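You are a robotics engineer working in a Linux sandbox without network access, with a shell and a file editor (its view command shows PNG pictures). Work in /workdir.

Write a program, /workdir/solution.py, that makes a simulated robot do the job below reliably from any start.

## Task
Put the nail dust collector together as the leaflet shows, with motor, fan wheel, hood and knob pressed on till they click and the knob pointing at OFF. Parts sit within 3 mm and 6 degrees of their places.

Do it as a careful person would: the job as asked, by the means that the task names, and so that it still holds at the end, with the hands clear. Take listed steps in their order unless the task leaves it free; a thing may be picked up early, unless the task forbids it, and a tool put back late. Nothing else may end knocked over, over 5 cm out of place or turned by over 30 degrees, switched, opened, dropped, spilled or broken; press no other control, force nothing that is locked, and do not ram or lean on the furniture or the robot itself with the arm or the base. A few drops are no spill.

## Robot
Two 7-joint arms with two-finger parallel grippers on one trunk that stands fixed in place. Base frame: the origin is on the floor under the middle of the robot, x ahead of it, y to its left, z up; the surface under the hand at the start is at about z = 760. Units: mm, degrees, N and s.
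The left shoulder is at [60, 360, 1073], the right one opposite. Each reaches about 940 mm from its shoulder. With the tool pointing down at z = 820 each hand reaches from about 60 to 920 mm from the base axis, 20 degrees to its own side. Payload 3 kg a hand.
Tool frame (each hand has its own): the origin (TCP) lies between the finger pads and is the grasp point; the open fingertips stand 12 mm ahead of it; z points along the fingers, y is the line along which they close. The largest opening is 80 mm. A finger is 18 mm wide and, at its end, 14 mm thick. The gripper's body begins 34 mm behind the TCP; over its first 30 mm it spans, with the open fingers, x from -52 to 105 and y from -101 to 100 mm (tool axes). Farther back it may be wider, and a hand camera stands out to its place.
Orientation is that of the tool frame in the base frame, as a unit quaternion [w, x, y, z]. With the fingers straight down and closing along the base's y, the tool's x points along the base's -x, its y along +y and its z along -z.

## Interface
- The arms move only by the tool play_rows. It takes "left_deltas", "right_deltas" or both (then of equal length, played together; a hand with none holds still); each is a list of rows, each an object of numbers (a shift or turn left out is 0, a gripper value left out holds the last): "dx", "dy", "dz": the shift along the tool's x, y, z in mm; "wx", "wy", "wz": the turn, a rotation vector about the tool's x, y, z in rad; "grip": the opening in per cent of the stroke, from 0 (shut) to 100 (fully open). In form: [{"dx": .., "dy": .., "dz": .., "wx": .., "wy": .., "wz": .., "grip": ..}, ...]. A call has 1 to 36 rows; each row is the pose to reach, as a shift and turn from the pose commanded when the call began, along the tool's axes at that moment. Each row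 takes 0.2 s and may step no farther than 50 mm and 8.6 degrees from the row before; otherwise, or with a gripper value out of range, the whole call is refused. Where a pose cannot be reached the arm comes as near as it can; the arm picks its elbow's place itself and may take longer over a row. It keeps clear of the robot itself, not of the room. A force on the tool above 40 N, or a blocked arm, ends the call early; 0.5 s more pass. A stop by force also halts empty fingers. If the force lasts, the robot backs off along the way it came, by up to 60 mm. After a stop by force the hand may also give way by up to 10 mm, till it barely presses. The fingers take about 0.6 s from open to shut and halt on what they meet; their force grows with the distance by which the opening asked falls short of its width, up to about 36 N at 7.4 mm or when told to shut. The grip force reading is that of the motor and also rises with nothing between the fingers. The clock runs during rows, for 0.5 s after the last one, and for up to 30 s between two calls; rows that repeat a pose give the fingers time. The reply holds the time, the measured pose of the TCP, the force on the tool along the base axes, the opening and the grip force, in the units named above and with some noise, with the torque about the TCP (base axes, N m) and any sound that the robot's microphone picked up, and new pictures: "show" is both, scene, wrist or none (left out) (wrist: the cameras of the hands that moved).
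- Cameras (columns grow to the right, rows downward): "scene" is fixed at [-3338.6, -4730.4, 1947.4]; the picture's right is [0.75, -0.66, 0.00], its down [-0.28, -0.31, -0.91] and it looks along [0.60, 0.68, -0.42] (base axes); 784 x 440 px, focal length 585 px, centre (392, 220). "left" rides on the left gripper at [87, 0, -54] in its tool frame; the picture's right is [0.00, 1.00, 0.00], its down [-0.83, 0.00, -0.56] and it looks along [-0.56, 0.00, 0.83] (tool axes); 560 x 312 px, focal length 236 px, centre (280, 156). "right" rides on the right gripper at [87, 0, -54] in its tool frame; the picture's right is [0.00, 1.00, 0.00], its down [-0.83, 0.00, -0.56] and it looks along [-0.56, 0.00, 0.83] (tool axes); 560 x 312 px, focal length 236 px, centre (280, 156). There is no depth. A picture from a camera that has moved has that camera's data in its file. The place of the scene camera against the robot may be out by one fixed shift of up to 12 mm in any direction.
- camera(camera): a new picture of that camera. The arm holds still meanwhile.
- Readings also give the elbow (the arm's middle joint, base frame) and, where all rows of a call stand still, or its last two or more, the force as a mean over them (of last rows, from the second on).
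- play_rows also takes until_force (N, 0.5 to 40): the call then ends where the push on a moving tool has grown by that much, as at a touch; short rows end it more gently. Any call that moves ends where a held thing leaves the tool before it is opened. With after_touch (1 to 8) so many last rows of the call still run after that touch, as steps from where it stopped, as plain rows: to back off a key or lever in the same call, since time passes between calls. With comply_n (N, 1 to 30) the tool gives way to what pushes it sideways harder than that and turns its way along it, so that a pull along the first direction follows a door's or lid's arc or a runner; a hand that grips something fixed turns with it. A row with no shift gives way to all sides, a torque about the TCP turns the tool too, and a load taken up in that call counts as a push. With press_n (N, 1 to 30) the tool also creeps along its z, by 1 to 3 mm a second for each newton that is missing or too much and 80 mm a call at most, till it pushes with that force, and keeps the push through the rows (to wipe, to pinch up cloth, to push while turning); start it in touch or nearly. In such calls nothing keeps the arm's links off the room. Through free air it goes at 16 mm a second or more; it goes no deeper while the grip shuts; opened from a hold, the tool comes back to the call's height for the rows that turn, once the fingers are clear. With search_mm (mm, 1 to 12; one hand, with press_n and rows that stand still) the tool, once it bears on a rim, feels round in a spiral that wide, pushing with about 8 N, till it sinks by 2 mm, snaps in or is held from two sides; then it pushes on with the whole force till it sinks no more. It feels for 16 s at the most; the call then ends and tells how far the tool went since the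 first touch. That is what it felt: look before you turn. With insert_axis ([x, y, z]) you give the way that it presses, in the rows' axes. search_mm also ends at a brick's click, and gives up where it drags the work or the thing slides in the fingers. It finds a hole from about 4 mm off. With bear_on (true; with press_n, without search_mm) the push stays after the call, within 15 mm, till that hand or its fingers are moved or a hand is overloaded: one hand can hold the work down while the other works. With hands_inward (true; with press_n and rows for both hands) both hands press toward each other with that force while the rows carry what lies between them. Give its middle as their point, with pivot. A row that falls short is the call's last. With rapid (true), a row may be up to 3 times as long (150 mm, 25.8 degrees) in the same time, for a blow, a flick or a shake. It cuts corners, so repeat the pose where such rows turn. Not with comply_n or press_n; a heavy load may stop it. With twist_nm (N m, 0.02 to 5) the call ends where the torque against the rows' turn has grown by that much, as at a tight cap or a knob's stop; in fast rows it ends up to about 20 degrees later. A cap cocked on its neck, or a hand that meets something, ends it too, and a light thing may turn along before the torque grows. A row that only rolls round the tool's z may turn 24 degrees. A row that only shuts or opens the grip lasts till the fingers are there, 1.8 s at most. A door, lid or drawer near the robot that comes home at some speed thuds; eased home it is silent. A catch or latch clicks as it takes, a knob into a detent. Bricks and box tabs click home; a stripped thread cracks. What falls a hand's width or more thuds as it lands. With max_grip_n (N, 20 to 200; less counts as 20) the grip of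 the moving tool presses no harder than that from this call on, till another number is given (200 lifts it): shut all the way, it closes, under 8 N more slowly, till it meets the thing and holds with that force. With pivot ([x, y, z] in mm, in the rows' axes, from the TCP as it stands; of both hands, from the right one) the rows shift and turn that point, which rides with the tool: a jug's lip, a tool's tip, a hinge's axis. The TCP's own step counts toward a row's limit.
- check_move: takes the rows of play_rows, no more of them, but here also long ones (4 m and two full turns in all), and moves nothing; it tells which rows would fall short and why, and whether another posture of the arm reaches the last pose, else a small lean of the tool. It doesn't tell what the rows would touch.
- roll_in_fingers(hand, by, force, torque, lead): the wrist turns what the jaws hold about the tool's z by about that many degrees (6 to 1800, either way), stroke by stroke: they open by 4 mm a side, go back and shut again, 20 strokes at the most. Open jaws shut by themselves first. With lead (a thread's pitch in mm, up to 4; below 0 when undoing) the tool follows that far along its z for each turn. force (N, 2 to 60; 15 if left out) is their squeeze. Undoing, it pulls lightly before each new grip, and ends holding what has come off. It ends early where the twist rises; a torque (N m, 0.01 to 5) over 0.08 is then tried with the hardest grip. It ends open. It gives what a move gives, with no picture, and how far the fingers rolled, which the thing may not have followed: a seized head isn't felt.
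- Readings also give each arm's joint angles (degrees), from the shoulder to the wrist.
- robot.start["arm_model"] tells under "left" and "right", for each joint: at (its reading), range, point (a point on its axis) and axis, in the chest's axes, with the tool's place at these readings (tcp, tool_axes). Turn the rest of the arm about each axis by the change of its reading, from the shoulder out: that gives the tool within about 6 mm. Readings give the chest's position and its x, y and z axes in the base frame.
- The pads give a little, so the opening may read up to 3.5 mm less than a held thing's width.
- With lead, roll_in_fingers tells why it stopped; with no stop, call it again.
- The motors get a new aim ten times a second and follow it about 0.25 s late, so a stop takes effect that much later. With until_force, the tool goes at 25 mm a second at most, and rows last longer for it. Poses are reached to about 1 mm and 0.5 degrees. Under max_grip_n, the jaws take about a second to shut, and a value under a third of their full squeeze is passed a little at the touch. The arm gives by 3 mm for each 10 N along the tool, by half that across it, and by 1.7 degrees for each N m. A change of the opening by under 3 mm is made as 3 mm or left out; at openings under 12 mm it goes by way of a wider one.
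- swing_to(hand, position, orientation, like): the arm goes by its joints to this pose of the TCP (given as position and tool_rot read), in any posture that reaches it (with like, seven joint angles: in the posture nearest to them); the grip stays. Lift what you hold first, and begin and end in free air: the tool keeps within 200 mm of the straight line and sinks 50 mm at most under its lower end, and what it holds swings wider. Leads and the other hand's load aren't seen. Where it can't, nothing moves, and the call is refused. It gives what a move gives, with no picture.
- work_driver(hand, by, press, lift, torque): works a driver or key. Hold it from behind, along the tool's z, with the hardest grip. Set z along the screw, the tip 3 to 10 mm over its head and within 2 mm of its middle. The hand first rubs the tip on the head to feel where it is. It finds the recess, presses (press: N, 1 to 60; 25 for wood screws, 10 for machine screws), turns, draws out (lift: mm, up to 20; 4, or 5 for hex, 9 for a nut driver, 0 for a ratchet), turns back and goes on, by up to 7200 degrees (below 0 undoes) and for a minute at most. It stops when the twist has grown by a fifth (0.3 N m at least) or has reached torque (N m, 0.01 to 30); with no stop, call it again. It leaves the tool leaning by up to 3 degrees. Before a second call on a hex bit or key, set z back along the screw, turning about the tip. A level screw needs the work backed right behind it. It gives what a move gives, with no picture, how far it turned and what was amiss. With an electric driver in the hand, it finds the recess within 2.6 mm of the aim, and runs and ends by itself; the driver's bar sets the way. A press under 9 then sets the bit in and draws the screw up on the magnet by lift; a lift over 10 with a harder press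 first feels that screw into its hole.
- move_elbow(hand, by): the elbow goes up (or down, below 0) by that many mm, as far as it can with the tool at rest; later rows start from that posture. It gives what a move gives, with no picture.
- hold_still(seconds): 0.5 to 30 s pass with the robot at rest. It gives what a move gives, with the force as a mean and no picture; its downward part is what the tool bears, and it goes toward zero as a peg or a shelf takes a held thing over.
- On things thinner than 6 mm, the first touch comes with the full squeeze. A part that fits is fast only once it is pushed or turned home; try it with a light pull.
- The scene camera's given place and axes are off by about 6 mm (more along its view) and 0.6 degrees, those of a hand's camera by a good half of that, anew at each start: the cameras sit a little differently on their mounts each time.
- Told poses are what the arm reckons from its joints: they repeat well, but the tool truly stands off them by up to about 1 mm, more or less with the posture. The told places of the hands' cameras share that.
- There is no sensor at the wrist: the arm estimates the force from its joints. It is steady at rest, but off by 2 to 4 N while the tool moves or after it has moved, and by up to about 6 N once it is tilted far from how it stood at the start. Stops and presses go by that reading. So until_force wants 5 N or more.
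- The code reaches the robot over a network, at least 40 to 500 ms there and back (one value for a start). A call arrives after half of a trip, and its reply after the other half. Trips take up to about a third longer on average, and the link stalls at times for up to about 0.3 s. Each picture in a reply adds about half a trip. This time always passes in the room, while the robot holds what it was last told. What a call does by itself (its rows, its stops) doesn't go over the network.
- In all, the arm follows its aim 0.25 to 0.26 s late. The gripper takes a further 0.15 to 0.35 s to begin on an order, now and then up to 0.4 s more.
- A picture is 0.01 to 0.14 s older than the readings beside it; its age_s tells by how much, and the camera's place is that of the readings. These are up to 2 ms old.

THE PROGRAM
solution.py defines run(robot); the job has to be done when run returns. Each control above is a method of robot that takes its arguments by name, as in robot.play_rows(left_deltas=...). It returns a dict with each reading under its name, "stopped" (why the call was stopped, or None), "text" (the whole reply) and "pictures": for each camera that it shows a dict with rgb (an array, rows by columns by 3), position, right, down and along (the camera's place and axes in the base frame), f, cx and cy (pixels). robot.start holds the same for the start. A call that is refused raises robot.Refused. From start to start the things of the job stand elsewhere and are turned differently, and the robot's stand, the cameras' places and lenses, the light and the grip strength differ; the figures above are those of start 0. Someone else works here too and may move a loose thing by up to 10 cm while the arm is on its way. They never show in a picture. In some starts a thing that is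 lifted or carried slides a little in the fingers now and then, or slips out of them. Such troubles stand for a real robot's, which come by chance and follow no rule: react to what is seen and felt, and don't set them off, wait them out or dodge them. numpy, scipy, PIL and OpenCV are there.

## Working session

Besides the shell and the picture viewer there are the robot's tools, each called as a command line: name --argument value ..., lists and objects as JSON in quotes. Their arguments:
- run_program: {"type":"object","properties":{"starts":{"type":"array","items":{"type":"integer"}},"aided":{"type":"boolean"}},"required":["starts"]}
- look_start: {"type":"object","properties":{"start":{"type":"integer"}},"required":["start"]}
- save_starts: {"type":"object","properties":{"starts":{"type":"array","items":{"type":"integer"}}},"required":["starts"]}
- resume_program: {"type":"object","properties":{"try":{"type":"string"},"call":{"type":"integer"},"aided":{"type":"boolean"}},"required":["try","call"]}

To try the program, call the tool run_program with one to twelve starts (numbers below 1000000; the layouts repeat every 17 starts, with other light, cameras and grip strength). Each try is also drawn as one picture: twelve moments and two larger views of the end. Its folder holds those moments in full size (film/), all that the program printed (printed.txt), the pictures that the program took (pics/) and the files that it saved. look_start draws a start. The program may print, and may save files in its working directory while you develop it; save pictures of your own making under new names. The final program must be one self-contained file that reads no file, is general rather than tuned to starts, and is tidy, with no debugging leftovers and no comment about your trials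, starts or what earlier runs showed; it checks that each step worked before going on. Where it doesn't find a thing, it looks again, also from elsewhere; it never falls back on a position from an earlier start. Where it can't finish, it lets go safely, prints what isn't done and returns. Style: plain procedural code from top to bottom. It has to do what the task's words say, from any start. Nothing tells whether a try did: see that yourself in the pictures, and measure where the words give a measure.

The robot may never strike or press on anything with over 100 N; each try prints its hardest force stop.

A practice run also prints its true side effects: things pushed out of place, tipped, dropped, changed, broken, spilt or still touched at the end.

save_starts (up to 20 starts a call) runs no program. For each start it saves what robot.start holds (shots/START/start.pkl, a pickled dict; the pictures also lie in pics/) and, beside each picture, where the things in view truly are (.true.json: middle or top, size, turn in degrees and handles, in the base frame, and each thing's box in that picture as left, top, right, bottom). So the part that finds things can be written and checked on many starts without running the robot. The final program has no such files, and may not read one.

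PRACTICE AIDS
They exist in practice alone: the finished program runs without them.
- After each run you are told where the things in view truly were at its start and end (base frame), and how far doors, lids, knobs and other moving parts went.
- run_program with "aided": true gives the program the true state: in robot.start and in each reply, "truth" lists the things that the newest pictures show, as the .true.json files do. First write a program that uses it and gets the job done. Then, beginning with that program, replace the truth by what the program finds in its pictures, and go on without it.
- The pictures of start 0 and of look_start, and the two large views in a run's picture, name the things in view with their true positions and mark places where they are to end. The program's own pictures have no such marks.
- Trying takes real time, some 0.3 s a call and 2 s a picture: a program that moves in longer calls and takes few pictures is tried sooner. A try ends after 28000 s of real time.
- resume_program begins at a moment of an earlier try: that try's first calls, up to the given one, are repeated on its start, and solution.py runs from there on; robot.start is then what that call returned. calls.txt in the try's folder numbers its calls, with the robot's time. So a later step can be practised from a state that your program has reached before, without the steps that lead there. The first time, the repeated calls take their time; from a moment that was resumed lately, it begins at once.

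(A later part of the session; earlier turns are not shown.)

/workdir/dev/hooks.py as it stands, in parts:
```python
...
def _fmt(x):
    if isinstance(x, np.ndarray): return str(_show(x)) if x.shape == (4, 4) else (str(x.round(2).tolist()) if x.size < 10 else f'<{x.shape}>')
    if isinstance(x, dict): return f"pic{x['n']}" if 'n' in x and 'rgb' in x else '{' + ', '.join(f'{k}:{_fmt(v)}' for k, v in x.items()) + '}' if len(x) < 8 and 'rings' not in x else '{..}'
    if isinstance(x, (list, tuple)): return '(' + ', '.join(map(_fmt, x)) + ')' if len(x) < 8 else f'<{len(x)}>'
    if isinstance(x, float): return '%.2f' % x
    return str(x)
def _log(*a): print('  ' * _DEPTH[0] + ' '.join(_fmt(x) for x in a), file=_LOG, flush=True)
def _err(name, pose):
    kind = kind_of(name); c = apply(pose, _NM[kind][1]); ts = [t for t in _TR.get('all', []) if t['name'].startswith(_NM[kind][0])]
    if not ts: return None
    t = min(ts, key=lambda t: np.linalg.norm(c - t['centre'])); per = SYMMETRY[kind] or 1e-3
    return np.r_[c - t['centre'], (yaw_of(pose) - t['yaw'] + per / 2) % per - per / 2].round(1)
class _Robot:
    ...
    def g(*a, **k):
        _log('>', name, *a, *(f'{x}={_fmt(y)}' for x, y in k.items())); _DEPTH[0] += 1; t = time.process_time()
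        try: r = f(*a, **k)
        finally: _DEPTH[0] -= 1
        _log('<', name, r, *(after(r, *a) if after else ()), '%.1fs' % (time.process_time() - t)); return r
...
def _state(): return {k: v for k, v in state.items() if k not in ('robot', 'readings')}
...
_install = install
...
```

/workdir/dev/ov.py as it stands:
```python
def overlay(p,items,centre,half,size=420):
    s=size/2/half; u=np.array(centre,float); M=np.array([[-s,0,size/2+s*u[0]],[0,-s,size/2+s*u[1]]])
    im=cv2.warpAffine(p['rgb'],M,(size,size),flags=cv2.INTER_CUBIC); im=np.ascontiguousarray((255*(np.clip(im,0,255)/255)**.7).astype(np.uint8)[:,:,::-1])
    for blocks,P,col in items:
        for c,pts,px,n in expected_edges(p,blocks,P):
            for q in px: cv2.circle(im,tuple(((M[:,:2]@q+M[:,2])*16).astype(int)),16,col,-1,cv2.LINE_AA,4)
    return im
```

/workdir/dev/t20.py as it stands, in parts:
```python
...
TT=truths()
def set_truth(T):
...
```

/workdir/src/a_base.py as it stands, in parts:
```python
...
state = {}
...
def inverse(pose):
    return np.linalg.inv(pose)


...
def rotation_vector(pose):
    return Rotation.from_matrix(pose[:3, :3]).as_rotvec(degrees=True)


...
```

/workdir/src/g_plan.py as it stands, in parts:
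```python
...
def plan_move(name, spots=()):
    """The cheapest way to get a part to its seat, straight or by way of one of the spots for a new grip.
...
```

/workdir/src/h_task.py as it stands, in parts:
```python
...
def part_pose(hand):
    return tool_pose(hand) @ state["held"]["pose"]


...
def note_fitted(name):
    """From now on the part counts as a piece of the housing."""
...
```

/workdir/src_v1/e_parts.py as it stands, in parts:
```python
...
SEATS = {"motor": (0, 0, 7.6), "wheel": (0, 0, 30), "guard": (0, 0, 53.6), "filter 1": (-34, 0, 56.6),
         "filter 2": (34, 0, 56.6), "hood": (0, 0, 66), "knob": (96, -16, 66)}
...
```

```bash
cd /workdir; cat src/f_find.py src/g_plan.py
```

```text
# ---------------------------------------------------------------- finding things

def kind_of(name):
    return name.split()[0]


def place_of(name):
    return state["poses"][name][:3, 3]


def best_of(fits):
    return max(fits, key=lambda each: each[0])


def nearer_hand(place):
    return min(HANDS, key=lambda hand: np.linalg.norm(place - state["shoulder"][hand]))


def view(hand, place, height, roll=0.0, lean=0.0, ahead=0.0):
    """Takes a picture of a place from over it, or from as near to that as the hand can get."""
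    work_with(hand)
    attitude = turn(y=-lean) @ turn(z=roll * SIDE[hand]) @ FINGERS_DOWN
    outward = turn(z=azimuth(hand, place))
    tool = in_free_air(hand, at_height(shift(*place) @ outward @ shift(x=ahead) @ attitude, height))
    aside = apply(inverse(outward), place - tool[:3, 3])[1]
    travel(hand, tool @ turn(z=-np.clip(aside / 2, -45, 45)))
    if not state["held"]:
        set_opening(hand, STROKE)
    return without_held(take_picture(hand))


def views(hand, place, height, rolls=(35, -65)):
    """Takes pictures of a place from several sides, beginning with the nearest."""
    now = SIDE[hand] * wrist_roll(hand, tool_pose(hand)) - 45
    return [view(hand, place, height, roll) for roll in sorted(rolls, reverse=bool(now > np.mean(rolls)))]


def overview(hand, direction):
    """Takes a picture from high up, in a direction from the shoulder that counts toward the arm's own side."""
    return view(hand, state["shoulder"][hand] + 390 * turn(z=direction * SIDE[hand])[:3, 0], OVERVIEW_HEIGHT + 60)


def sight(name, pictures, centre, radius, least=0.45):
    """Notes where the pictures show a thing; tells whether they do."""
    others = [pose for other, pose in state["poses"].items() if other != name and kind_of(other) == kind_of(name)]
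    found = [(score, pose) for score, pose in search(kind_of(name), pictures, centre, radius)
             if score > least and all(distance(pose, other) > 40 for other in others)]
    if found:
        state["poses"][name] = max(found, key=lambda each: each[0] - np.hypot(*(each[1][:2, 3] - centre[:2])) / 2000)[1]
    return bool(found)


def look_around(name, hands=HANDS):
    """Looks for a thing from above where it last was, then from above the other things, then all round."""
    places = [pose[:3, 3] for other, pose in state["poses"].items() if other != "leaflet"]
    if name in state["poses"]:
        places.sort(key=lambda place: np.linalg.norm(place - place_of(name)))
    for place in places:
        hand = nearer_hand(place) if nearer_hand(place) in hands else hands[0]
        if sight(name, views(hand, place, OVERVIEW_HEIGHT), place, 350):
            return
    for hand, direction in itertools.product(hands, (-35, 5, 45)):
        picture = overview(hand, direction)
        if sight(name, [picture], picture["tool"][:3, 3], 550):
            return
    raise RuntimeError(f"the {name} is nowhere to be seen")


def calibrate(hand, place):
    """Finds how this hand's camera sits and how high the desk is; gives the pictures that it took."""
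    for ahead in (0, 80):
        pictures = [view(hand, place, height, roll, lean, ahead - back) for height, roll, lean, back in CALIBRATION_VIEWS]
        solution = solve_mount(pictures, place)
        if solution:
            state["mount"][hand], state["desk"] = solution
            return pictures
    raise RuntimeError(f"the {hand} camera shows too little of the desk")


def survey():
    """Calibrates both cameras and notes roughly where everything is."""
    pictures = [overview(hand, -8) for hand in HANDS]
    for name in ("wheel", "hood"):
        sight(name, pictures, np.array([600.0, 0.0, state["desk"]]), 850, least=0.25)
    for hand, name in (("right", "hood"), ("left", "wheel")):
        if name not in state["poses"]:
            look_around(name)
        state["boards"][hand] = place_of(name)
    pictures += calibrate("right", place_of("hood")) + calibrate("left", 0.3 * place_of("hood") + 0.7 * place_of("wheel"))
    pictures = [prepare(picture) for picture in pictures]
    middle = (place_of("hood") + place_of("wheel")) / 2
    for name in ("housing", *SEATS):
        centre, radius = (place_of(name), 180) if name in state["poses"] else (middle, 550)
        if not sight(name, pictures, centre, radius):
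            look_around(name)
    state["work area"] = np.array([place_of(name) for name in state["poses"]])
    pictures.append(view("left", 0.7 * place_of("guard") + 0.3 * place_of("housing"), OVERVIEW_HEIGHT, 45))
    if not sight("leaflet", pictures[-1:], place_of("guard"), 300, least=0.3):
        sight("leaflet", pictures, place_of("guard"), 300, least=0.3)


def settled(kind, pictures, pose):
    """The best fit near a pose, trying several leans; a lean too slight to measure is taken as level."""
    slack = np.array(RESTING_SLACK[kind], float)
    leans = [(0, 0), (1, 0), (-1, 0), (0, 1), (0, -1)] if slack[3] > 1 else [(0, 0)]
    score, pose = best_of(match(kind, pictures, pose @ turn(*1.3 * slack[3:5] * lean), slack) for lean in leans)
    if np.radians(np.linalg.norm(lean_of(pose))) * SHAPES[kind][-1]["half"].max() < 1.5:
        level = shift(*apply(pose, 15 * UP) - 15 * UP) @ turn(z=yaw_of(pose))
        score, pose = match(kind, pictures, level, (2, 2, 2, 0.001, 0.001, 3))
    return score, pose


def colour_gain(name, pictures, poses):
    """How well each pose explains where a part's colours show; next to nothing where it would lie inside another thing."""
    kind = kind_of(name)
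    shown, coloured = np.sum([painted_area(kind, picture, poses) for picture in pictures], 0)
    base = SHAPES[kind][-1]
    core = apply_each(poses, np.array([*itertools.product((-0.5, 0, 0.5), (-0.5, 0, 0.5), (0.7,))]) * [*base["half"], base["high"]])
    gaps = np.minimum(clearance(core, name), core[..., 2] - state["desk"])
    return (coloured - 0.35 * shown) * ramp(gaps.min(1), -4, 0)


def tumbled(name, pictures, centre):
    """The score and pose of a part that may lie anyhow near a place: random poses climb toward its colours."""
    kind, chance = kind_of(name), np.random.default_rng(0)
    middle = shift(z=(PAINT[kind][0]["low"] + PAINT[kind][0]["high"]) / 2)

    def varied(poses, count, spread, swing):
        steps = np.tile(np.eye(4), (len(poses) * count, 1, 1))
        steps[:, :3, :3] = Rotation.from_rotvec(chance.normal(0, swing, (len(steps), 3)), degrees=True).as_matrix()
        steps[:, :3, 3] = chance.normal(0, spread, (len(steps), 3))
        steps[::count] = np.eye(4)
        return np.repeat(poses @ middle, count, 0) @ steps @ inverse(middle)

    poses = varied(at_height(shift(*centre), 35)[None], 12000, (60, 60, 35), 120 if kind in ("motor", "knob") else (20, 20, 120))
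    poses = poses[np.argsort(-colour_gain(name, pictures, poses))[:120]]
    for spread in np.geomspace(8, 0.7, 30):
        options = varied(poses, 10, spread, 2 * spread)
        gains = colour_gain(name, pictures, options).reshape(-1, 10)
        keep = np.argsort(-gains.max(1))[:max(len(poses) - 5, 16)]
        poses = options[10 * keep + gains.argmax(1)[keep]]
    flips = [turn(), turn(x=180)] if kind in ("motor", "knob", "wheel") else [turn()]
    fits = [match(kind, pictures, pose @ middle @ flip @ inverse(middle), (6, 6, 6, 8, 8, 8)) for pose in poses[:16:2] for flip in flips]
    return settled(kind, pictures, best_of(fits)[1])


def measure(hand, name):
    """Measures a thing's pose from close views, with the housing's where that is near, and looks round where it is gone."""
    kind = kind_of(name)
    for _ in range(4):
        guess = state["poses"][name]
        at_housing = distance(guess, state["poses"]["housing"]) < 60 or not stands_free(guess)
        pictures = views(hand, guess[:3, 3], 190 if at_housing else TRAVEL_HEIGHT)
        if at_housing and name != "housing":
            if not sight("housing", pictures, place_of("housing"), 240):
                measure(hand, "housing")
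        screen = {} if name == "housing" else {"housing": state["poses"]["housing"]}
        pictures = [picture | screen for picture in pictures]
        fits = [settled(kind, pictures, guess)]
        if sight(name, pictures, guess[:3, 3], 240, least=0.3):
            fits.append(settled(kind, pictures, state["poses"][name]))
        if name != "housing" and (best_of(fits)[0] < 0.5 or state["fallen"]):
            pictures += [picture | screen for picture in views(hand, guess[:3, 3], 190, (110, -160))]
            fits = [settled(kind, pictures, best_of(fits)[1]), tumbled(name, pictures, guess[:3, 3])]
        score, pose = best_of(fits)
        state["poses"][name], state["fallen"] = pose if score > 0.4 else guess, False
        if score <= 0.4:
            look_around(name, (hand,) if state["held"] else HANDS)
        elif np.hypot(*(pose - guess)[:2, 3]) < 45:
            return
    raise RuntimeError(f"the {name} can't be made out")


# ---------------------------------------------------------------- choosing grips

def clearance(points, but):
    """How far points stay from the things on the desk, all but one."""
    gaps = np.full(points.shape[:-1], 99.0)
    for name, pose in state["poses"].items():
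        if name == but:
            continue
        local = apply(inverse(pose), points)
        for shape in state["shapes"][kind_of(name)]:
            near = ((np.abs(local[..., 0] - shape["at"][0]) < shape["half"][0] + 70)
                    & (np.abs(local[..., 1] - shape["at"][1]) < shape["half"][1] + 70))
            at = local[near]
            gap = np.max([footprint_distance(at[:, :2] - shape["at"], shape["half"], shape["radius"]),
                          at[:, 2] - shape["high"], shape["low"] - at[:, 2]], 0)
            if name == "housing" and shape["high"] <= WELL[2]:
                gap = np.maximum(gap, -footprint_distance(at, WELL[:2], 0))
            gaps[near] = np.minimum(gaps[near], gap)
    return gaps


def reach_costs(hand, tools, allowance=0.0):
    """How awkward each tool pose is for the arm; infinite where it can't get there."""
    reach, roll = stretch(hand, tools), np.abs(wrist_roll(hand, tools))
    costs = 3 * ramp(reach, MAX_STRETCH - 25, MAX_STRETCH) + 2 * ramp(reach, MIN_STRETCH + 50, MIN_STRETCH) + (roll / 130) ** 4
    beyond = np.max([reach - MAX_STRETCH + 4, MIN_STRETCH - reach, roll - MAX_ROLL], 0)
    return np.where(beyond > allowance, np.inf, costs)


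def pose_costs(hand, tools, opening, name, allowance=0.0):
    """Adds to the cost of reaching how near fingers, hand and wrist come to other things, and to poses that were blocked."""
    costs = reach_costs(hand, tools, allowance)
    able = tools[np.isfinite(costs)]
    finger = np.concatenate(FINGER_BLOCKS) + [0, opening / 2, 0]
    fingers = apply_each(able, np.concatenate([finger * [x, y, 1] for x in (1, -1) for y in (1, -1)]))
    body, wrist = apply_each(able, HAND_BODY), wrist_place(hand, able)
    bulge = wrist + 85 * unit(np.cross(UP, wrist - state["shoulder"][hand]))
    arm = np.stack([wrist, bulge, *(able[:, :3, 3] - back * able[:, :3, 2] for back in (150, 200, 250))], 1)
    finger_gap = np.minimum(clearance(fingers, name), fingers[..., 2] - state["desk"]).min(1)
    body_gap = np.min([clearance(body, name).min(1), body[..., 2].min(1) - state["desk"] - 22, clearance(arm, name).min(1) - 50], 0)
    blocked = sum((np.abs(able - tool) < [0.15, 0.15, 0.15, 5]).all((1, 2)) for tool in state["blocked"])
    costs[np.isfinite(costs)] += (np.maximum(1.5 - finger_gap, 0) ** 2 + 3 * blocked
                                  + np.maximum(10 - body_gap, 0) / 5 + np.maximum(4 - body_gap, 0) ** 2)
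    return costs


def grip_choices(style):
    """Tool poses on a part in its own frame, and what each costs for leaning, being shallow or being off its middle."""
    grips, costs = [], []
    for spin, lean, offset, up, tip in itertools.product(*(style[key] for key in ("spins", "leans", "offsets", "raises", "tips"))):
        clear = np.abs(np.sin(np.radians([lean, tip]))) @ [9, min(style["open"] / 2, 16) + 12]
        grips.append(shift(*style["at"]) @ turn(z=spin) @ shift(offset, 0, up + clear)
                     @ turn(y=lean) @ turn(x=tip) @ shift(z=TIP) @ FINGERS_DOWN)
        costs.append((lean / 10) ** 2 + (offset / 20) ** 2 + up / 5 + (tip / 4) ** 2)
    return np.array(grips), np.array(costs)


def seat_poses(name, gap=0.0):
    """The poses in which a part is in its place, or that far over it."""
    yaws = range(0, 360, SYMMETRY[kind_of(name)] or 15)
    return np.array([state["poses"]["housing"] @ shift(*SEATS[name] + gap * UP) @ turn(z=yaw) for yaw in yaws])


def free_spots(name):
    """Looks for poses on the bare boards or the bare desk at which a part could be laid down."""
    kind, base = kind_of(name), SHAPES[kind_of(name)][-1]
    grid = level_grid(place_of("housing"), 460, state["desk"] + BOARD, 2.0)
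    own = footprint_distance(apply(inverse(state["poses"][name]), grid), base["half"], base["radius"]) < 8
    board = ground = (own & stands_free(state["poses"][name])).astype(np.float32)
    for hand in sorted(HANDS, key=lambda each: each != state["working"]):
        for picture in views(hand, state["boards"][hand], 260):
            board = np.maximum(board, np.multiply(*from_above(picture, colour_map(picture, "bare board"), grid)))
            ground = np.maximum(ground, np.multiply(*from_above(picture, colour_map(picture, "ground"), grid)))
    taken = ((cv2.medianBlur(ground, 3) < 0.4) | (clearance(grid + 4 * UP, name) < 2)).astype(np.float32)
    places = grid[::7, ::7]
    near = np.linalg.norm(places[:, :, None] - state["work area"], axis=-1).min(2) < 130
    spots = []
    for yaw in range(0, SYMMETRY[kind] or 360, 15):
        outside = footprint_distance(apply(turn(z=-yaw), level_grid((0, 0), 100, 0.0, 2.0)), base["half"], base["radius"])
        footprint = (outside < 6).astype(np.float32)
        blocked = cv2.filter2D(taken, -1, footprint) > 0.5
        on_board = cv2.filter2D(board, -1, footprint / footprint.sum())
        level = (on_board > 0.78) | (on_board < 0.03)
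        spots += [shift(*place) @ turn(z=yaw) for place in places[near & (level & ~blocked)[::7, ::7]]]
    return np.reshape(spots, (-1, 4, 4))


def plan_move(name, spots=()):
    """The cheapest way to get a part to its seat, straight or by way of one of the spots for a new grip.

    Gives its cost, how much of that lies in the seat itself, and the first move: hand, grip, and the spot or None.
    """
    style = GRIPS[kind_of(name)]
    grips, grip_costs = grip_choices(style)
    taking = {hand: pose_costs(hand, state["poses"][name] @ grips, style["open"], name) + grip_costs
              + 0.5 * (hand != state["working"]) for hand in HANDS}
    seating = {hand: pose_costs(hand, seat_poses(name, style["gap"])[:, None] @ grips, style["release"], name).min(0)
               + grip_costs / 2 for hand in HANDS}
    endings = [(hand, None, seating[hand]) for hand in HANDS]
    if len(spots):
        def cheapest_at_spots(costs):
            few = {hand: np.argsort(costs[hand])[:60] for hand in HANDS}
            return np.min([reach_costs(hand, spots[:, None] @ grips[few[hand]]) + costs[hand][few[hand]] for hand in HANDS], (0, 2))

        onward = {hand: seating[hand] + grip_costs for hand in HANDS}
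        crowding = 2 * ramp(clearance(spots[:, :3, 3] + 50 * UP, name), 70, 20)
        for spot in spots[np.argsort(cheapest_at_spots(taking) + cheapest_at_spots(onward) + crowding)[:50]]:
            there = {hand: pose_costs(hand, spot @ grips, style["open"], name) for hand in HANDS}
            rest = np.min([there[hand] + onward[hand] for hand in HANDS]) + REGRIP_COST
            endings += [(hand, spot, there[hand] + rest) for hand in HANDS]
    hand, spot, ending = min(endings, key=lambda each: (taking[each[0]] + each[2]).min())
    costs = taking[hand] + ending
    return {"cost": costs.min(), "seat cost": np.min([seating[each] + grip_costs for each in HANDS]),
            "hand": hand, "grip": grips[costs.argmin()], "style": style, "spot": spot}


def order_filters():
    """Gives each filter the pocket that suits it, and tells their order: the one with the harder pocket first."""
    names = ["filter 1", "filter 2"]
    options = []
    for poses in itertools.permutations([state["poses"][name] for name in names]):
        state["poses"].update(zip(names, poses))
        options.append((-sum(min(plan_move(name)["cost"], 40) for name in names), poses))
    state["poses"].update(zip(names, best_of(options)[1]))
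    hand = nearer_hand(place_of(names[0]))
    return sorted(names, key=lambda name: -np.linalg.norm(seat_poses(name)[0, :3, 3] - state["shoulder"][hand]))
```

```bash
cd /workdir; cat src/h_task.py; cat dev/hooks.py; cat dev/mk.sh dev/lg.sh
```

```text
# ---------------------------------------------------------------- handling the parts

def part_pose(hand):
    return tool_pose(hand) @ state["held"]["pose"]


def tool_for(pose):
    """The tool pose that puts the held part there."""
    return pose @ inverse(state["held"]["pose"])


def lowest_point(name, pose):
    return min(apply(pose, shape["rings"])[..., 2].min() for shape in SHAPES[kind_of(name)])


def still_held(hand):
    """Tells whether a part is in the fingers; if it has left them, notes where to look for it."""
    held = state["held"]
    if held and abs(reading(hand, "width") - held["style"]["width"]) > min(held["style"]["width"] / 2, 8):
        state["poses"][held["name"]] = part_pose(hand)
        state.update(held=None, fallen=True)
        set_opening(hand, held["style"]["open"])
    return bool(state["held"])


def let_go(hand):
    held = state["held"]
    state["poses"][held["name"]] = part_pose(hand)
    state["held"] = None
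    set_opening(hand, max(held["style"]["release"], reading(hand, "width") + 4))
    move(hand, shift(z=22) @ tool_pose(hand), step=8)
    rise(hand)


def pick_up(name, plan):
    """Takes a part as planned, after a last look that it is still there; tells whether it is in the hand."""
    hand, style, pose = plan["hand"], plan["style"], state["poses"][name]
    tool = pose @ plan["grip"]
    hover = shift(*26 * unit(UP - tool[2, 1] * tool[:3, 1])) @ tool
    work_with(hand)
    set_opening(hand, max(style["open"], 50 * stands_free(pose)))
    if travel(hand, hover):
        picture = take_picture(hand) | {"housing": state["poses"]["housing"]}
        seen, edges = fit_pose(SHAPES[kind_of(name)], [picture], pose, (3, 3, 0.01, 0.001, 0.001, 3), shift(*pose[:3, 3]))
        if stands_free(pose) and (edges[0] < 0.35 or distance(seen, pose) > 3):
            return False
        set_opening(hand, style["open"])
        move(hand, tool, step=4, until_force=7)
    if distance(tool_pose(hand), tool) > 2.5:
        state["blocked"].append(tool)
        rise(hand)
        return False
    set_opening(hand, 0)
    miss = apply(inverse(tool_pose(hand)) @ tool, TIP * UP) - TIP * UP
    state["held"] = {"name": name, "style": style, "pose": shift(miss[0], 0, miss[2]) @ inverse(plan["grip"])}
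    still_held(hand)
    move(hand, shift(z=26) @ tool, step=10)
    return still_held(hand)


def held_pose(kind, picture, before):
    """Where the picture shows the held part, which may have slid down, swung, or lined up with the pads."""
    tool = picture["tool"]
    pads, askew = tool @ shift(z=TIP - 4), np.degrees(np.arcsin(before[1, 2]))
    loose = abs(askew) > 2
    fits = []
    for slide, swing, evened in itertools.product((0, 4, 8, 12), (0, 8, -8, 18, -18), (0, 0.5, 1) if loose else (0,)):
        guess = shift(z=-slide) @ nudged(tool @ before, (0, 0, 0, -evened * askew, swing, 0), pads)
        slack = (0.4, 1.5 if loose else 0.3, 2, 2 if loose else 0.05, 4 if swing else 0.15, 1 if SYMMETRY[kind] else 0.01)
        pose, edges = fit_pose(SHAPES[kind], [picture], guess, slack, pads)
        fits.append((edges[0] - 0.006 * slide - 0.15 * bool(swing), pose))
    return inverse(tool) @ best_of(fits)[1]


def look_at_held(hand):
    """Takes a picture and notes how the part sits in the fingers; gives the picture with the part masked."""
    held, picture = state["held"], take_picture(hand)
    held["pose"] = held_pose(kind_of(held["name"]), picture, held["pose"])
    return without_held(picture)


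def carry_over(hand, goals, lift):
    """Brings the held part over the handiest of these poses; gives that one, or None if it didn't get there."""
    name = state["held"]["name"]
    costs = pose_costs(hand, tool_for(goals), state["held"]["style"]["release"], name, allowance=5)
    costs += [0.5 * (angle_between(goal, part_pose(hand)) > 8) for goal in goals]
    goal = goals[costs.argmin()]
    if not np.isfinite(costs.min()):
        return None
    hang = max(tool_for(pose)[2, 3] - lowest_point(name, pose) for pose in (goal, part_pose(hand)))
    height = max(shape["high"] for shape in state["shapes"]["housing"]) + 19 + hang
    arrived = travel(hand, shift(z=lift) @ tool_for(goal), max(height, 115))
    return goal if still_held(hand) and arrived else None


def set_down(hand, spot):
    """Lays the held part down there, or where the hand is if it can't get there."""
    name = state["held"]["name"]
    if carry_over(hand, spot[None], 28) is not None:
        look_at_held(hand)
        move(hand, shift(z=14) @ tool_for(spot), step=8)
    if still_held(hand):
        way = state["desk"] - 2 - lowest_point(name, part_pose(hand))
        move(hand, shift(z=way) @ tool_pose(hand), step=2, until_force=6)
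    if still_held(hand):
        let_go(hand)


def line_up(hand, name):
    """Holds the part over its seat as one picture shows both; gives the pose to lower it to, or None."""
    gap = state["held"]["style"]["gap"]
    for _ in range(6):
        goal = carry_over(hand, seat_poses(name, gap), LINE_UP_HEIGHT - SEATS[name][2] - gap)
        if goal is None:
            return None
        picture = look_at_held(hand)
        housing, edges = fit_pose(state["shapes"]["housing"], [picture], state["poses"]["housing"], (5, 5, 0.3, 0.001, 0.001, 3))
        if edges[0] < (0.35 if distance(housing, state["poses"]["housing"]) < 1.5 else 0.5):
            measure(hand, "housing")
            if not still_held(hand):
                return None
            continue
        goal = housing @ inverse(state["poses"]["housing"]) @ goal
        state["poses"]["housing"] = housing
        if np.hypot(*(goal - part_pose(hand))[:2, 3]) < 1.5 and angle_between(goal, part_pose(hand)) < 2:
            return goal
    return None


def push(hand):
    """Presses down step by step, giving way sideways, till it clicks or the full force is reached; then eases off."""
    start, idle, commanded = tool_pose(hand), reading(hand, "wrist_force"), np.zeros(3)
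    for _ in range(20):
        load = reading(hand, "wrist_force") - idle
        missing = PRESS_FORCE - np.linalg.norm(load)
        if state["clicked"] or missing < 1.5:
            break
        step = np.r_[np.clip(0.15 * load[:2], -1, 1), -np.clip(missing / 3.5, 0.7, 3)]
        commanded += step
        if nudge(hand, step)["stopped"]:
            return
    nudge(hand, (tool_pose(hand) - start)[:3, 3] - commanded)


def lower_into_seat(hand, name, goal, feel):
    """Lowers the held part till it bears; tells whether it went all the way in."""
    tool = tool_for(goal)
    entry = shift(z=place_of("housing")[2] + ENTRY_HEIGHT[name] + 4 - goal[2, 3]) @ tool
    if move(hand, entry, step=5, until_force=7):
        touch_up(hand, entry)
        move(hand, shift(z=-2) @ tool, step=2, until_force=6)
    if not still_held(hand) or (tool_pose(hand) - entry)[2, 3] > 8:
        return False
    if feel and (tool_pose(hand) - tool)[2, 3] > 3:
        play(hand, [{"dz": 0.0}] * 4, press_n=10, search_mm=3, insert_axis=list(-tool[2, :3]))
    if name in ("motor", "wheel", "knob"):
        push(hand)
    return still_held(hand) and (state["clicked"] or (tool_pose(hand) - tool)[2, 3] < 3)


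def move_part(name):
    """Picks a part up and puts it in its seat, or lays it down for a better grip."""
    plan = plan_move(name)
    if plan["cost"] > plan["seat cost"] + REGRIP_COST + 2:
        plan = plan_move(name, free_spots(name))
    if plan["cost"] > 200:
        raise RuntimeError(f"no grip gets the {name} to its place")
    hand = plan["hand"]
    if not pick_up(name, plan):
        return
    for attempt in range(4 if plan["spot"] is None else 0):
        goal = line_up(hand, name)
        if goal is not None and lower_into_seat(hand, name, goal, feel=attempt > 0):
            let_go(hand)
            state["poses"][name] = shift(z=-plan["style"]["gap"]) @ goal
        if goal is None or not still_held(hand):
            break
    if still_held(hand):
        set_down(hand, state["poses"][name] if plan["spot"] is None else plan["spot"])


def press_home(name):
    """Presses on a part's middle with shut fingertips till it clicks."""
    grips, grip_costs = grip_choices(PLAIN_GRIP | {"at": (0, 0, PRESS_HEIGHT[name]), "open": 0})
    tools = shift(z=place_of(name)[2] - seat_poses(name)[0, 2, 3]) @ seat_poses(name)[0] @ grips
    costs = {hand: pose_costs(hand, tools, 0, name) + grip_costs + 3 * (hand != state["working"]) for hand in HANDS}
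    hand = min(HANDS, key=lambda each: costs[each].min())
    tool = tools[costs[hand].argmin()]
    work_with(hand)
    set_opening(hand, 0)
    if travel(hand, shift(z=14) @ tool):
        move(hand, shift(z=-3) @ tool, step=2, until_force=6)
        push(hand)
    rise(hand)


def is_seated(name):
    """Tells whether a part sits in its place; one that clicks may still stand proud of it."""
    pose = state["poses"][name]
    seat = min(seat_poses(name), key=lambda each: angle_between(each, pose))
    proud = ENTRY_HEIGHT[name] - SEATS[name][2] - 1 if name in PRESS_HEIGHT else 2.8
    askew = angle_between(pose, seat) if SYMMETRY[kind_of(name)] else np.linalg.norm(lean_of(pose))
    return np.hypot(*(pose - seat)[:2, 3]) < 2.8 and abs(pose[2, 3] - seat[2, 3]) < proud and askew < 5


def note_fitted(name):
    """From now on the part counts as a piece of the housing."""
    del state["poses"][name]
    x, y, z = SEATS[name]
    for shape in SHAPES[kind_of(name)]:
        if shape["high"] + z > WELL[2]:
            piece = block("any", shape["half"], shape["radius"], max(shape["low"] + z, BODY["high"]), shape["high"] + z,
                          at=shape["at"] + (x, y), kind="screen")
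            state["shapes"]["housing"] = [piece] + state["shapes"]["housing"]


def looking_hand(name):
    """The hand that has just handled a part, or else the one that will take it."""
    if not stands_free(state["poses"][name]):
        return state["working"]
    plan = plan_move(name)
    return plan["hand"] if plan["cost"] < plan["seat cost"] + REGRIP_COST + 2 else nearer_hand(place_of(name))


def install(name):
    """Looks and acts in turn till a part has clicked home or, if it has no catch, is seen in its place."""
    state.update(clicked=False, blocked=[])
    presses = 0
    for _ in range(14):
        measure(looking_hand(name), name)
        if not is_seated(name) or presses == 2:
            move_part(name)
            presses = 0
        elif name in PRESS_HEIGHT:
            press_home(name)
            presses += 1
        else:
            return
        if state["clicked"]:
            return
    raise RuntimeError(f"the {name} won't go into its place")


def run(robot):
    chest, chest_axes = np.array(robot.start["chest position"]), np.array(robot.start["chest axes"])
    state.update(robot=robot, readings=dict(robot.start), desk=NOMINAL_DESK, mount={}, balance={}, poses={}, boards={},
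                 shapes=dict(SHAPES), held=None, clicked=False, fallen=False, blocked=[], working="right",
                 shoulder={hand: chest + robot.start["arm_model"][hand]["point"][0] @ chest_axes for hand in HANDS})
    to_do = list(SEATS)
    try:
        survey()
        while to_do:
            if to_do[:2] == ["filter 1", "filter 2"]:
                to_do[:2] = order_filters()
            install(to_do[0])
            note_fitted(to_do[0])
            print(f"Fitted the {to_do.pop(0)}.")
    except (RuntimeError, robot.Refused) as trouble:
        print(f"Stopped: {trouble}. Not fitted: {', '.join(to_do)}.")
        if still_held(state["working"]):
            set_down(state["working"], state["poses"][state["held"]["name"]])
    park(state["working"])


# ======== development hooks
import pickle, json, time, functools, traceback
np.set_printoptions(suppress=True, precision=2, linewidth=220)
_LOG = open('log.txt', 'w'); _N = [0, 0]; _TR = {}; _DEPTH = [0]
_NM = {'housing': ('dust collector h', (21.5, 0, 38)), 'motor': ('fan motor', (0, 0, 17)), 'wheel': ('fan wheel', (0, 0, 10.5)), 'guard': ('fan guard', (0, 0, 7.5)), 'filter': ('filter', (0, 0, 11)), 'hood': ('grille', (0, 0, 17.5)), 'knob': ('speed', (0, 0, 8.2)), 'leaflet': ('dust collector l', (-210, 0, 132.5))}
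def _show(P): return np.r_[P[:3, 3], lean_of(P if P[2, 2] > 0 else P @ FINGERS_DOWN), yaw_of(P if P[2, 2] > 0 else P @ FINGERS_DOWN)].round(1).tolist()
def _fmt(x):
    if isinstance(x, np.ndarray): return str(_show(x)) if x.shape == (4, 4) else (str(x.round(2).tolist()) if x.size < 10 else f'<{x.shape}>')
    if isinstance(x, dict): return f"pic{x['n']}" if 'n' in x and 'rgb' in x else '{' + ', '.join(f'{k}:{_fmt(v)}' for k, v in x.items()) + '}' if len(x) < 8 and 'rings' not in x else '{..}'
    if isinstance(x, (list, tuple)): return '(' + ', '.join(map(_fmt, x)) + ')' if len(x) < 8 else f'<{len(x)}>'
    if isinstance(x, float): return '%.2f' % x
    return str(x)
def _log(*a): print('  ' * _DEPTH[0] + ' '.join(_fmt(x) for x in a), file=_LOG, flush=True)
def _err(name, pose):
    kind = kind_of(name); c = apply(pose, _NM[kind][1]); ts = [t for t in _TR.get('all', []) if t['name'].startswith(_NM[kind][0])]
    if not ts: return None
    t = min(ts, key=lambda t: np.linalg.norm(c - t['centre'])); per = SYMMETRY[kind] or 1e-3
    return np.r_[c - t['centre'], (yaw_of(pose) - t['yaw'] + per / 2) % per - per / 2].round(1)
class _Robot:
    def __init__(self, robot): self.r = robot; self.start = robot.start; self.Refused = robot.Refused
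    def __getattr__(self, what):
        def call(**kw):
            _N[0] += 1
            r = getattr(self.r, what)(**kw)
            if r.get('truth'):
                names = {t['name'] for t in r['truth']}
                _TR['all'] = [t for t in _TR.get('all', []) if t['name'] not in names] + r['truth']
            if what != 'camera':
                h = kw.get('hand') or ('left' if 'left_deltas' in kw else 'right'); rows = kw.get(h + '_deltas', [])
                _log(f"#{_N[0]} t={r['clock']} {what[:5]} {h[0]} n={len(rows)}", *(f'{k}={v}' for k, v in kw.items() if 'deltas' not in k), 'p', r[h + '_position'], 'F', r[h + '_wrist_force'], 'w', r[h + '_width'],
                     *(['HEARD', r.get('heard'), r['text'].split('heard')[1][:40].replace('\n', '|')] if 'heard' in r['text'] else []), *(['STOP', r['stopped']] if r['stopped'] else []),
                     *[l for l in r['text'].split('\n') if ('short' in l or 'slid' in l or 'sank' in l) and 'stopped' not in l])
            return r
        return call
def _wrap(name, after=None):
    f = globals()[name]
    def g(*a, **k):
        _log('>', name, *a, *(f'{x}={_fmt(y)}' for x, y in k.items())); _DEPTH[0] += 1; t = time.process_time()
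        try: r = f(*a, **k)
        finally: _DEPTH[0] -= 1
        _log('<', name, r, *(after(r, *a) if after else ()), '%.1fs' % (time.process_time() - t)); return r
    globals()[name] = g
_take = take_picture
def _state(): return {k: v for k, v in state.items() if k not in ('robot', 'readings')}
def take_picture(hand):
    p = _take(hand); _N[1] += 1; p['n'] = _N[1]
    q = {k: p[k] for k in ('hand', 'told', 'told_f', 'centre', 'tool', 'opening', 'n')}; q['rgb'] = p['rgb'].astype(np.uint8); q['state'] = _state(); q['truth'] = _TR.get('all')
    pickle.dump(q, open('p%03d.pkl' % _N[1], 'wb')); _log(f'#{_N[0]} pic{_N[1]}', hand, p['tool'], 'q', reading(hand, 'joint angles').round()); return p
_fit = fit_pose; _QUIET = [0]
def fit_pose(blocks, pictures, guess, slack, axes=None):
    r = _fit(blocks, pictures, guess, slack, axes)
    if not _QUIET[0]: _log('fit', pictures, 'moved', np.r_[r[0][:3, 3] - guess[:3, 3], rotation_vector(r[0] @ inverse(guess))].round(1), r[1])
    return r
_match = match
def match(*a, **k):
    _QUIET[0] += 1
    try: return _match(*a, **k)
    finally: _QUIET[0] -= 1
def _pose_note(name): return (state['poses'][name], 'ERR', _err(name, state['poses'][name])) if name in state['poses'] else ()
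def _held_note(hand): return ('held', state['held'][1] , 'ERR', _err(state['held'][0], part_pose(hand))) if state['held'] else ()
_AFTER = {'sight': lambda r, n, *a: _pose_note(n), 'measure': lambda r, h, n: _pose_note(n), 'look_at_held': lambda r, h: _held_note(h),
          'calibrate': lambda r, h, *a: (state['mount'].get(h), state['desk']), 'line_up': lambda r, h, *a: _pose_note('housing'),
          'lower_into_seat': lambda r, h, *a: (inverse(state['poses']['housing']) @ part_pose(h),) if state['held'] else ()}
for _n in ('sight look_around calibrate measure settled free_spots plan_move pick_up look_at_held set_down line_up push lower_into_seat press_home in_place let_go bring_to_seat find_housing').split():
    if _n in globals(): _wrap(_n, _AFTER.get(_n))
_install = install
def install(name):
    if '_SAVED' in globals() and name in _SAVED['done']: return
    pickle.dump({'state': _state(), 'call': _N[0], 'done': list(SEATS)[:list(SEATS).index(name)]}, open('before_%s.pk' % name.replace(' ', ''), 'wb'))
    _log('=====', name, 'after call', _N[0]); return _install(name)
_survey = survey
def survey():
    if '_SAVED' not in globals(): return _survey()
    state.update({k: v for k, v in _SAVED['state'].items() if k != 'shapes'}); _N[0] = _SAVED['call']
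    for n in _SAVED['done']: state['poses'][n] = np.eye(4); note_fitted(n)
    state['readings'].update(state['robot'].hold_still(seconds=0.5))
_run = run
def run(robot):
    try: _run(_Robot(robot))
    except Exception: _log(traceback.format_exc()); print(traceback.format_exc()[-600:])
    print('calls', _N, 'cpu %.0f' % time.process_time())
#!/bin/sh
# mk.sh [saved state file]: builds solution.py with the development hooks
cd /workdir; cat src/*.py > solution.py
if [ -n "$1" ]; then python3 -c "
import sys,pickle
d=pickle.load(open('$1','rb')); d['state'].pop('shapes',None); print('import pickle; _SAVED = pickle.loads(%r)'%pickle.dumps(d)); print('resume at call',d['call'],file=sys.stderr)" >> solution.py; fi
cat dev/hooks.py >> solution.py; python3 -m py_compile solution.py
#!/bin/sh
# lg.sh run [from-pattern] [lines]: the log without plain moves
grep -v '^ *>' runs/$1/log.txt | sed 's/stopped in row \([0-9]*\).*the force on the tool changed.*/UF\1/; s/0,/,/g; s/0)/)/g; s/ 0\.[0-9]s$//' | awk '/play_/ && !/STOP|HEARD|short|slid/ {next} /settled/ {next} {print}' | awk '{l[NR]=$0} END{for(i=1;i<=NR;i++){ if(l[i] ~ /^      fit/ && l[i-1] ~ /^      fit/) continue; print l[i]}}' | sed -n "/${2:-.}/,\$p" | cut -c1-190 | head -${3:-400}
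```

```bash
cd /workdir; python3 - <<'E'
import re
s=open('dev/hooks.py').read()
s=s.replace("""def _held_note(hand): return ('held', state['held'][1] , 'ERR', _err(state['held'][0], part_pose(hand))) if state['held'] else ()""",
"""_held_pose = held_pose
def held_pose(*a, **k):
    _QUIET[0] += 1
    try: r = _held_pose(*a, **k)
    finally: _QUIET[0] -= 1
    _log('held moved', np.r_[r[:3, 3] - a[2][:3, 3], rotation_vector(r @ inverse(a[2]))].round(1)); return r
def _held_note(hand): return ('ERR', _err(state['held']['name'], part_pose(hand))) if state['held'] else ()""")
s=s.replace("if isinstance(x, dict): return f\"pic{x['n']}\" if 'n' in x and 'rgb' in x else '{' + ', '.join(f'{k}:{_fmt(v)}' for k, v in x.items()) + '}'","if isinstance(x, dict): return f\"pic{x['n']}\" if 'n' in x and 'rgb' in x else '{' + ', '.join(f'{k}:{_fmt(v)}' for k, v in x.items() if k != 'style') + '}'")
s=s.replace("press_home in_place let_go bring_to_seat find_housing","press_home is_seated let_go move_part tumbled order_filters")
s=s[:s.index("_install = install")]+'''_install = install; _DONE = []
def install(name):
    if '_SAVED' in globals() and name in _SAVED['done']:
        state['poses'][name] = np.eye(4); _DONE.append(name); return
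    pickle.dump({'state': _state(), 'call': _N[0], 'done': list(_DONE)}, open('before_%s.pk' % name.replace(' ', ''), 'wb'))
    _log('=====', name, 'after call', _N[0]); _install(name); _DONE.append(name)
    if globals().get('_STOP_AFTER') == name: raise RuntimeError('dev stop')
_order = order_filters
def order_filters():
    if '_SAVED' in globals() and any(n.startswith('filter') for n in _SAVED['done']):
        return sorted(['filter 1', 'filter 2'], key=lambda n: n not in _SAVED['done'])
    return _order()
_survey = survey
def survey():
    if '_SAVED' not in globals(): return _survey()
    state.update({k: v for k, v in _SAVED['state'].items() if k != 'shapes'}); _N[0] = _SAVED['call']
    state['readings'].update(state['robot'].hold_still(seconds=0.5))
_run = run
def run(robot):
    try: _run(_Robot(robot))
    except Exception: _log(traceback.format_exc()); print(traceback.format_exc()[-600:])
    print('calls', _N, 'cpu %.0f' % time.process_time())
'''
open('dev/hooks.py','w').write(s)
E
cat dev/t20.py; cat dev/t21.py; cat dev/off.py; nproc
```

```text
exec(open('/workdir/dev/t10.py').read().split("if __name__")[0])
sys.path.insert(0,'dev'); from truths import truths
TT=truths()
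def set_truth(T):
    reset(); n=0
    for k,t in T.items():
        for kind,(nm,off) in NM.items():
            if k.startswith(nm):
                P=shift(*t['centre'])@turn(z=t['yaw'])@shift(*-np.array(off))
                if kind=='filter': n+=1; kind=f'filter {n}'
                state['poses'][kind]=P
    state['desk']=state['poses']['housing'][2,3]
if __name__=='__main__':
  for s in [int(a) for a in sys.argv[1:]] or [*range(17),36,38]:
    set_truth(TT[s]); out=[]
    for name in SEATS:
        if name not in state['poses']: out.append(name+' ?'); state['poses'][name]=np.eye(4); note_fitted(name); continue
        t0=time.time(); p=plan_move(name); state['working']=p['hand']
        out.append('%s %s %.1f l%.0f s%.0f'%(name[0],p['hand'][0],p['cost'],np.linalg.norm(lean_of(p['grip']@FINGERS_DOWN)),np.linalg.norm(lean_of(p['tip'])))); note_fitted(name)
    print(s,' | '.join(out),'%.1fs'%(time.time()-t0))
exec(open('/workdir/dev/t10.py').read().split("if __name__")[0])
# in-hand estimate: change found by the picture (tool x,y, up, swing) | true drop
for d in sorted(glob.glob('runs/'+sys.argv[1])):
    last=None; out=[]
    for f in sorted(glob.glob(d+'/p*.pkl')):
        H=pickle.load(open(f,'rb'))['state']['held']
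        if not H: last=None; continue
        if last is None:
            p=load(f); H=state['held']; last=H['pose']; k=kind_of(H['name']); e=err(k,p['tool']@last,p['truth'] or []); yaw=yaw_of(p['tool']@FINGERS_DOWN)
            new=held_pose(k,p,last); dd=turn(z=-yaw)[:3,:3]@(p['tool']@new-p['tool']@last)[:3,3]
            out.append('%s%d %s|%.0f'%(k[0],p['n'],np.r_[dd,rotation_vector(new@inverse(last))[1]].round(1).tolist(),-e[2]))
    print(d[5:],' '.join(out).replace(', ',',').replace('0.','.'))
import glob,pickle,json,sys,time,os
for _f in sorted(glob.glob('/workdir/src/*.py')): exec(compile(open(_f).read(),_f,'exec'))
np.set_printoptions(suppress=True,precision=2,linewidth=200)
def reset(desk=760.):
    state.clear(); state.update(desk=desk,mount={},balance={},held=None,poses={},boards={},blocked=[],fallen=False,shapes=dict(SHAPES),working='left',shoulder={h:np.array([60,360.*SIDE[h],1073]) for h in HANDS})
def load(f,n=None):
    if n is not None: f=f'/workdir/runs/{f}/p{n:03d}.pkl'
    p=pickle.load(open(f,'rb')); p['rgb']=p['rgb'].astype(np.float32)
    if 'state' in p:
        state.update(p['state']); k=len(state['shapes']['housing'])-5; state['shapes']=dict(SHAPES,housing=[b for b in state['shapes']['housing'] if b['high']>77]+SHAPES['housing'])
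        if isinstance(state['held'],tuple): state['held']=dict(name=state['held'][0],pose=state['held'][1])
    return prepare(p)
def lean_and_yaw(P): return lean_of(P),yaw_of(P)
def show(P): return np.r_[P[:3,3],lean_of(P),yaw_of(P)].round(1)
exec(open('/workdir/dev/ov.py').read())
reset()
2
```

```bash
cd /workdir; python3 - <<'E'
s=open('dev/t20.py').read()
s=s[:s.index("if __name__=='__main__'")]+'''if __name__=='__main__':
  for s in [int(a) for a in sys.argv[1:]] or [*range(17),21,36,38]:
    set_truth(TT[s]); out=[]; todo=list(SEATS); t0=time.time()
    while todo:
        if todo[:2]==['filter 1','filter 2'] and all(n in state['poses'] for n in todo[:2]): todo[:2]=order_filters()
        name=todo.pop(0)
        if name not in state['poses']: out.append(name+' ?'); state['poses'][name]=np.eye(4); note_fitted(name); continue
        p=plan_move(name); state['working']=p['hand']; g=p['grip']
        out.append('%s %s %.1f/%.1f l%.0f s%.0f'%(name[0],p['hand'][0],p['cost'],p['seat cost'],np.degrees(np.arcsin(g[2,0])),np.degrees(np.arcsin(g[2,1])))); note_fitted(name)
    print(s,' | '.join(out),'%.1fs'%(time.time()-t0))
'''
open('dev/t20.py','w').write(s)
E
python3 dev/t20.py
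```

```text
0 m l 0.7/0.7 l0 s0 | w l 0.0/0.0 l0 s0 | g l 0.0/0.0 l0 s0 | f r 0.6/0.0 l0 s0 | f r 2.0/2.0 l0 s0 | h r 0.1/0.0 l0 s0 | k l 3.1/0.5 l-12 s0 3.1s
1 m l 0.7/0.7 l0 s0 | w l 0.0/0.0 l0 s0 | g l 0.2/0.2 l0 s0 | f l 1.5/0.1 l-6 s0 | f r 4.6/2.1 l-6 s0 | h l 1.4/0.0 l-6 s0 | k l 0.4/0.0 l0 s0 2.9s
2 m r 1.2/0.7 l0 s0 | w r 0.2/0.0 l0 s0 | g l 2.4/0.0 l-6 s0 | f r 0.7/0.0 l0 s0 | f r 2.0/2.0 l0 s0 | h r 0.4/0.2 l0 s0 | k r 0.9/0.0 l-6 s0 2.6s
3 m l 0.7/0.7 l0 s0 | w l 0.0/0.0 l0 s0 | g l 0.0/0.0 l0 s0 | f l 10.1/0.0 l-12 s5 | f r 19.8/2.0 l-18 s-10 | h l 1.2/0.0 l0 s0 | k l 0.4/0.0 l0 s0 2.3s
4 m l 0.7/0.7 l0 s0 | w l 0.0/0.0 l0 s0 | g l 0.1/0.1 l0 s0 | f l 2.8/0.1 l6 s0 | f r 15.1/2.0 l-18 s5 | h l 1.1/0.0 l0 s0 | k l 0.2/0.0 l0 s0 2.4s
5 m l 5.3/0.7 l-12 s0 | w l 5.4/0.0 l-18 s0 | g l 3.1/0.1 l-12 s0 | f r 1.2/0.7 l-6 s0 | f r 2.1/2.1 l0 s0 | h r 0.7/0.0 l0 s0 | k l 8.1/0.0 l-18 s0 2.3s
6 m l 0.7/0.7 l0 s0 | w l 0.0/0.0 l0 s0 | g l 0.1/0.1 l0 s0 | f r 0.7/0.1 l0 s0 | f r 2.1/2.1 l0 s0 | h r 0.0/0.0 l0 s0 | k l 1.1/0.0 l0 s0 3.6s
7 m l 0.7/0.7 l0 s0 | w l 0.0/0.0 l0 s0 | g l 0.0/0.0 l0 s0 | f l 0.5/0.0 l-6 s0 | f r 2.6/2.0 l0 s0 | h l 3.8/0.0 l0 s5 | k l 0.3/0.0 l0 s0 3.1s
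8 m l 0.7/0.7 l0 s0 | w l 0.0/0.0 l0 s0 | g l 0.1/0.1 l0 s0 | f l 6.9/0.1 l-12 s5 | f r 4.2/2.0 l-6 s0 | h r 1.1/0.0 l-6 s0 | k l 0.5/0.0 l0 s0 3.0s
9 m l 0.7/0.7 l0 s0 | w l 0.0/0.0 l0 s0 | g l 0.1/0.1 l0 s0 | f r 0.7/0.1 l0 s0 | f r 2.1/2.0 l0 s0 | h r 0.0/0.0 l0 s0 | k l 0.5/0.0 l0 s0 3.9s
10 motor ? | w l 0.0/0.0 l0 s0 | g l 0.1/0.1 l0 s0 | f l 0.2/0.2 l0 s0 | f l 2.6/2.6 l6 s0 | h l 2.6/1.4 l0 s0 | knob ? 1.8s
11 m l 0.7/0.7 l0 s0 | w l 0.0/0.0 l0 s0 | g l 0.1/0.1 l0 s0 | f r 0.7/0.1 l0 s0 | f r 2.1/2.1 l0 s0 | h r 2.0/0.0 l0 s0 | k l 0.5/0.0 l0 s0 4.1s
12 m r 3.1/0.7 l-6 s0 | w l 7.8/0.0 l-18 s0 | g l 21.2/0.0 l-6 s14 | f r 0.6/0.0 l0 s0 | f r 2.1/2.0 l0 s0 | h r 0.4/0.1 l0 s0 | k r 7.7/0.9 l-18 s0 2.7s
13 m l 3.6/3.6 l-6 s0 | w l 2.7/2.2 l-12 s0 | g l 1.9/1.8 l-6 s0 | f r 5.2/1.0 l-12 s0 | f r 3.5/3.4 l-6 s0 | h r 3.0/0.0 l0 s0 | k l 7.1/0.0 l-18 s0 1.9s
14 m l 0.7/0.7 l0 s0 | w l 0.0/0.0 l0 s0 | g l 0.1/0.1 l0 s0 | f l 7.3/0.0 l-12 s5 | f l 2.0/2.0 l0 s0 | h l 0.0/0.0 l0 s0 | k l 0.0/0.0 l0 s0 2.6s
15 m l 0.7/0.7 l0 s0 | w l 0.0/0.0 l0 s0 | g l 0.1/0.0 l0 s0 | f l 0.0/0.0 l0 s0 | f r 7.6/2.0 l-12 s0 | h l 0.5/0.0 l0 s0 | k l 0.0/0.0 l0 s0 2.8s
16 m l 0.7/0.7 l0 s0 | w l 1.5/0.0 l-6 s0 | g l 1.4/0.0 l-6 s0 | f r 13.8/0.9 l-6 s-10 | f r 2.0/2.0 l0 s0 | h r 1.3/0.6 l6 s0 | k l 8.9/7.1 l18 s0 1.9sTraceback (most recent call last):
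  File "/workdir/dev/t20.py", line 15, in <module>
    set_truth(TT[s]); out=[]; todo=list(SEATS); t0=time.time()
              ~~^^^
KeyError: 21
```

```bash
cd /workdir; sh dev/mk.sh
```

```text
(no output)
```

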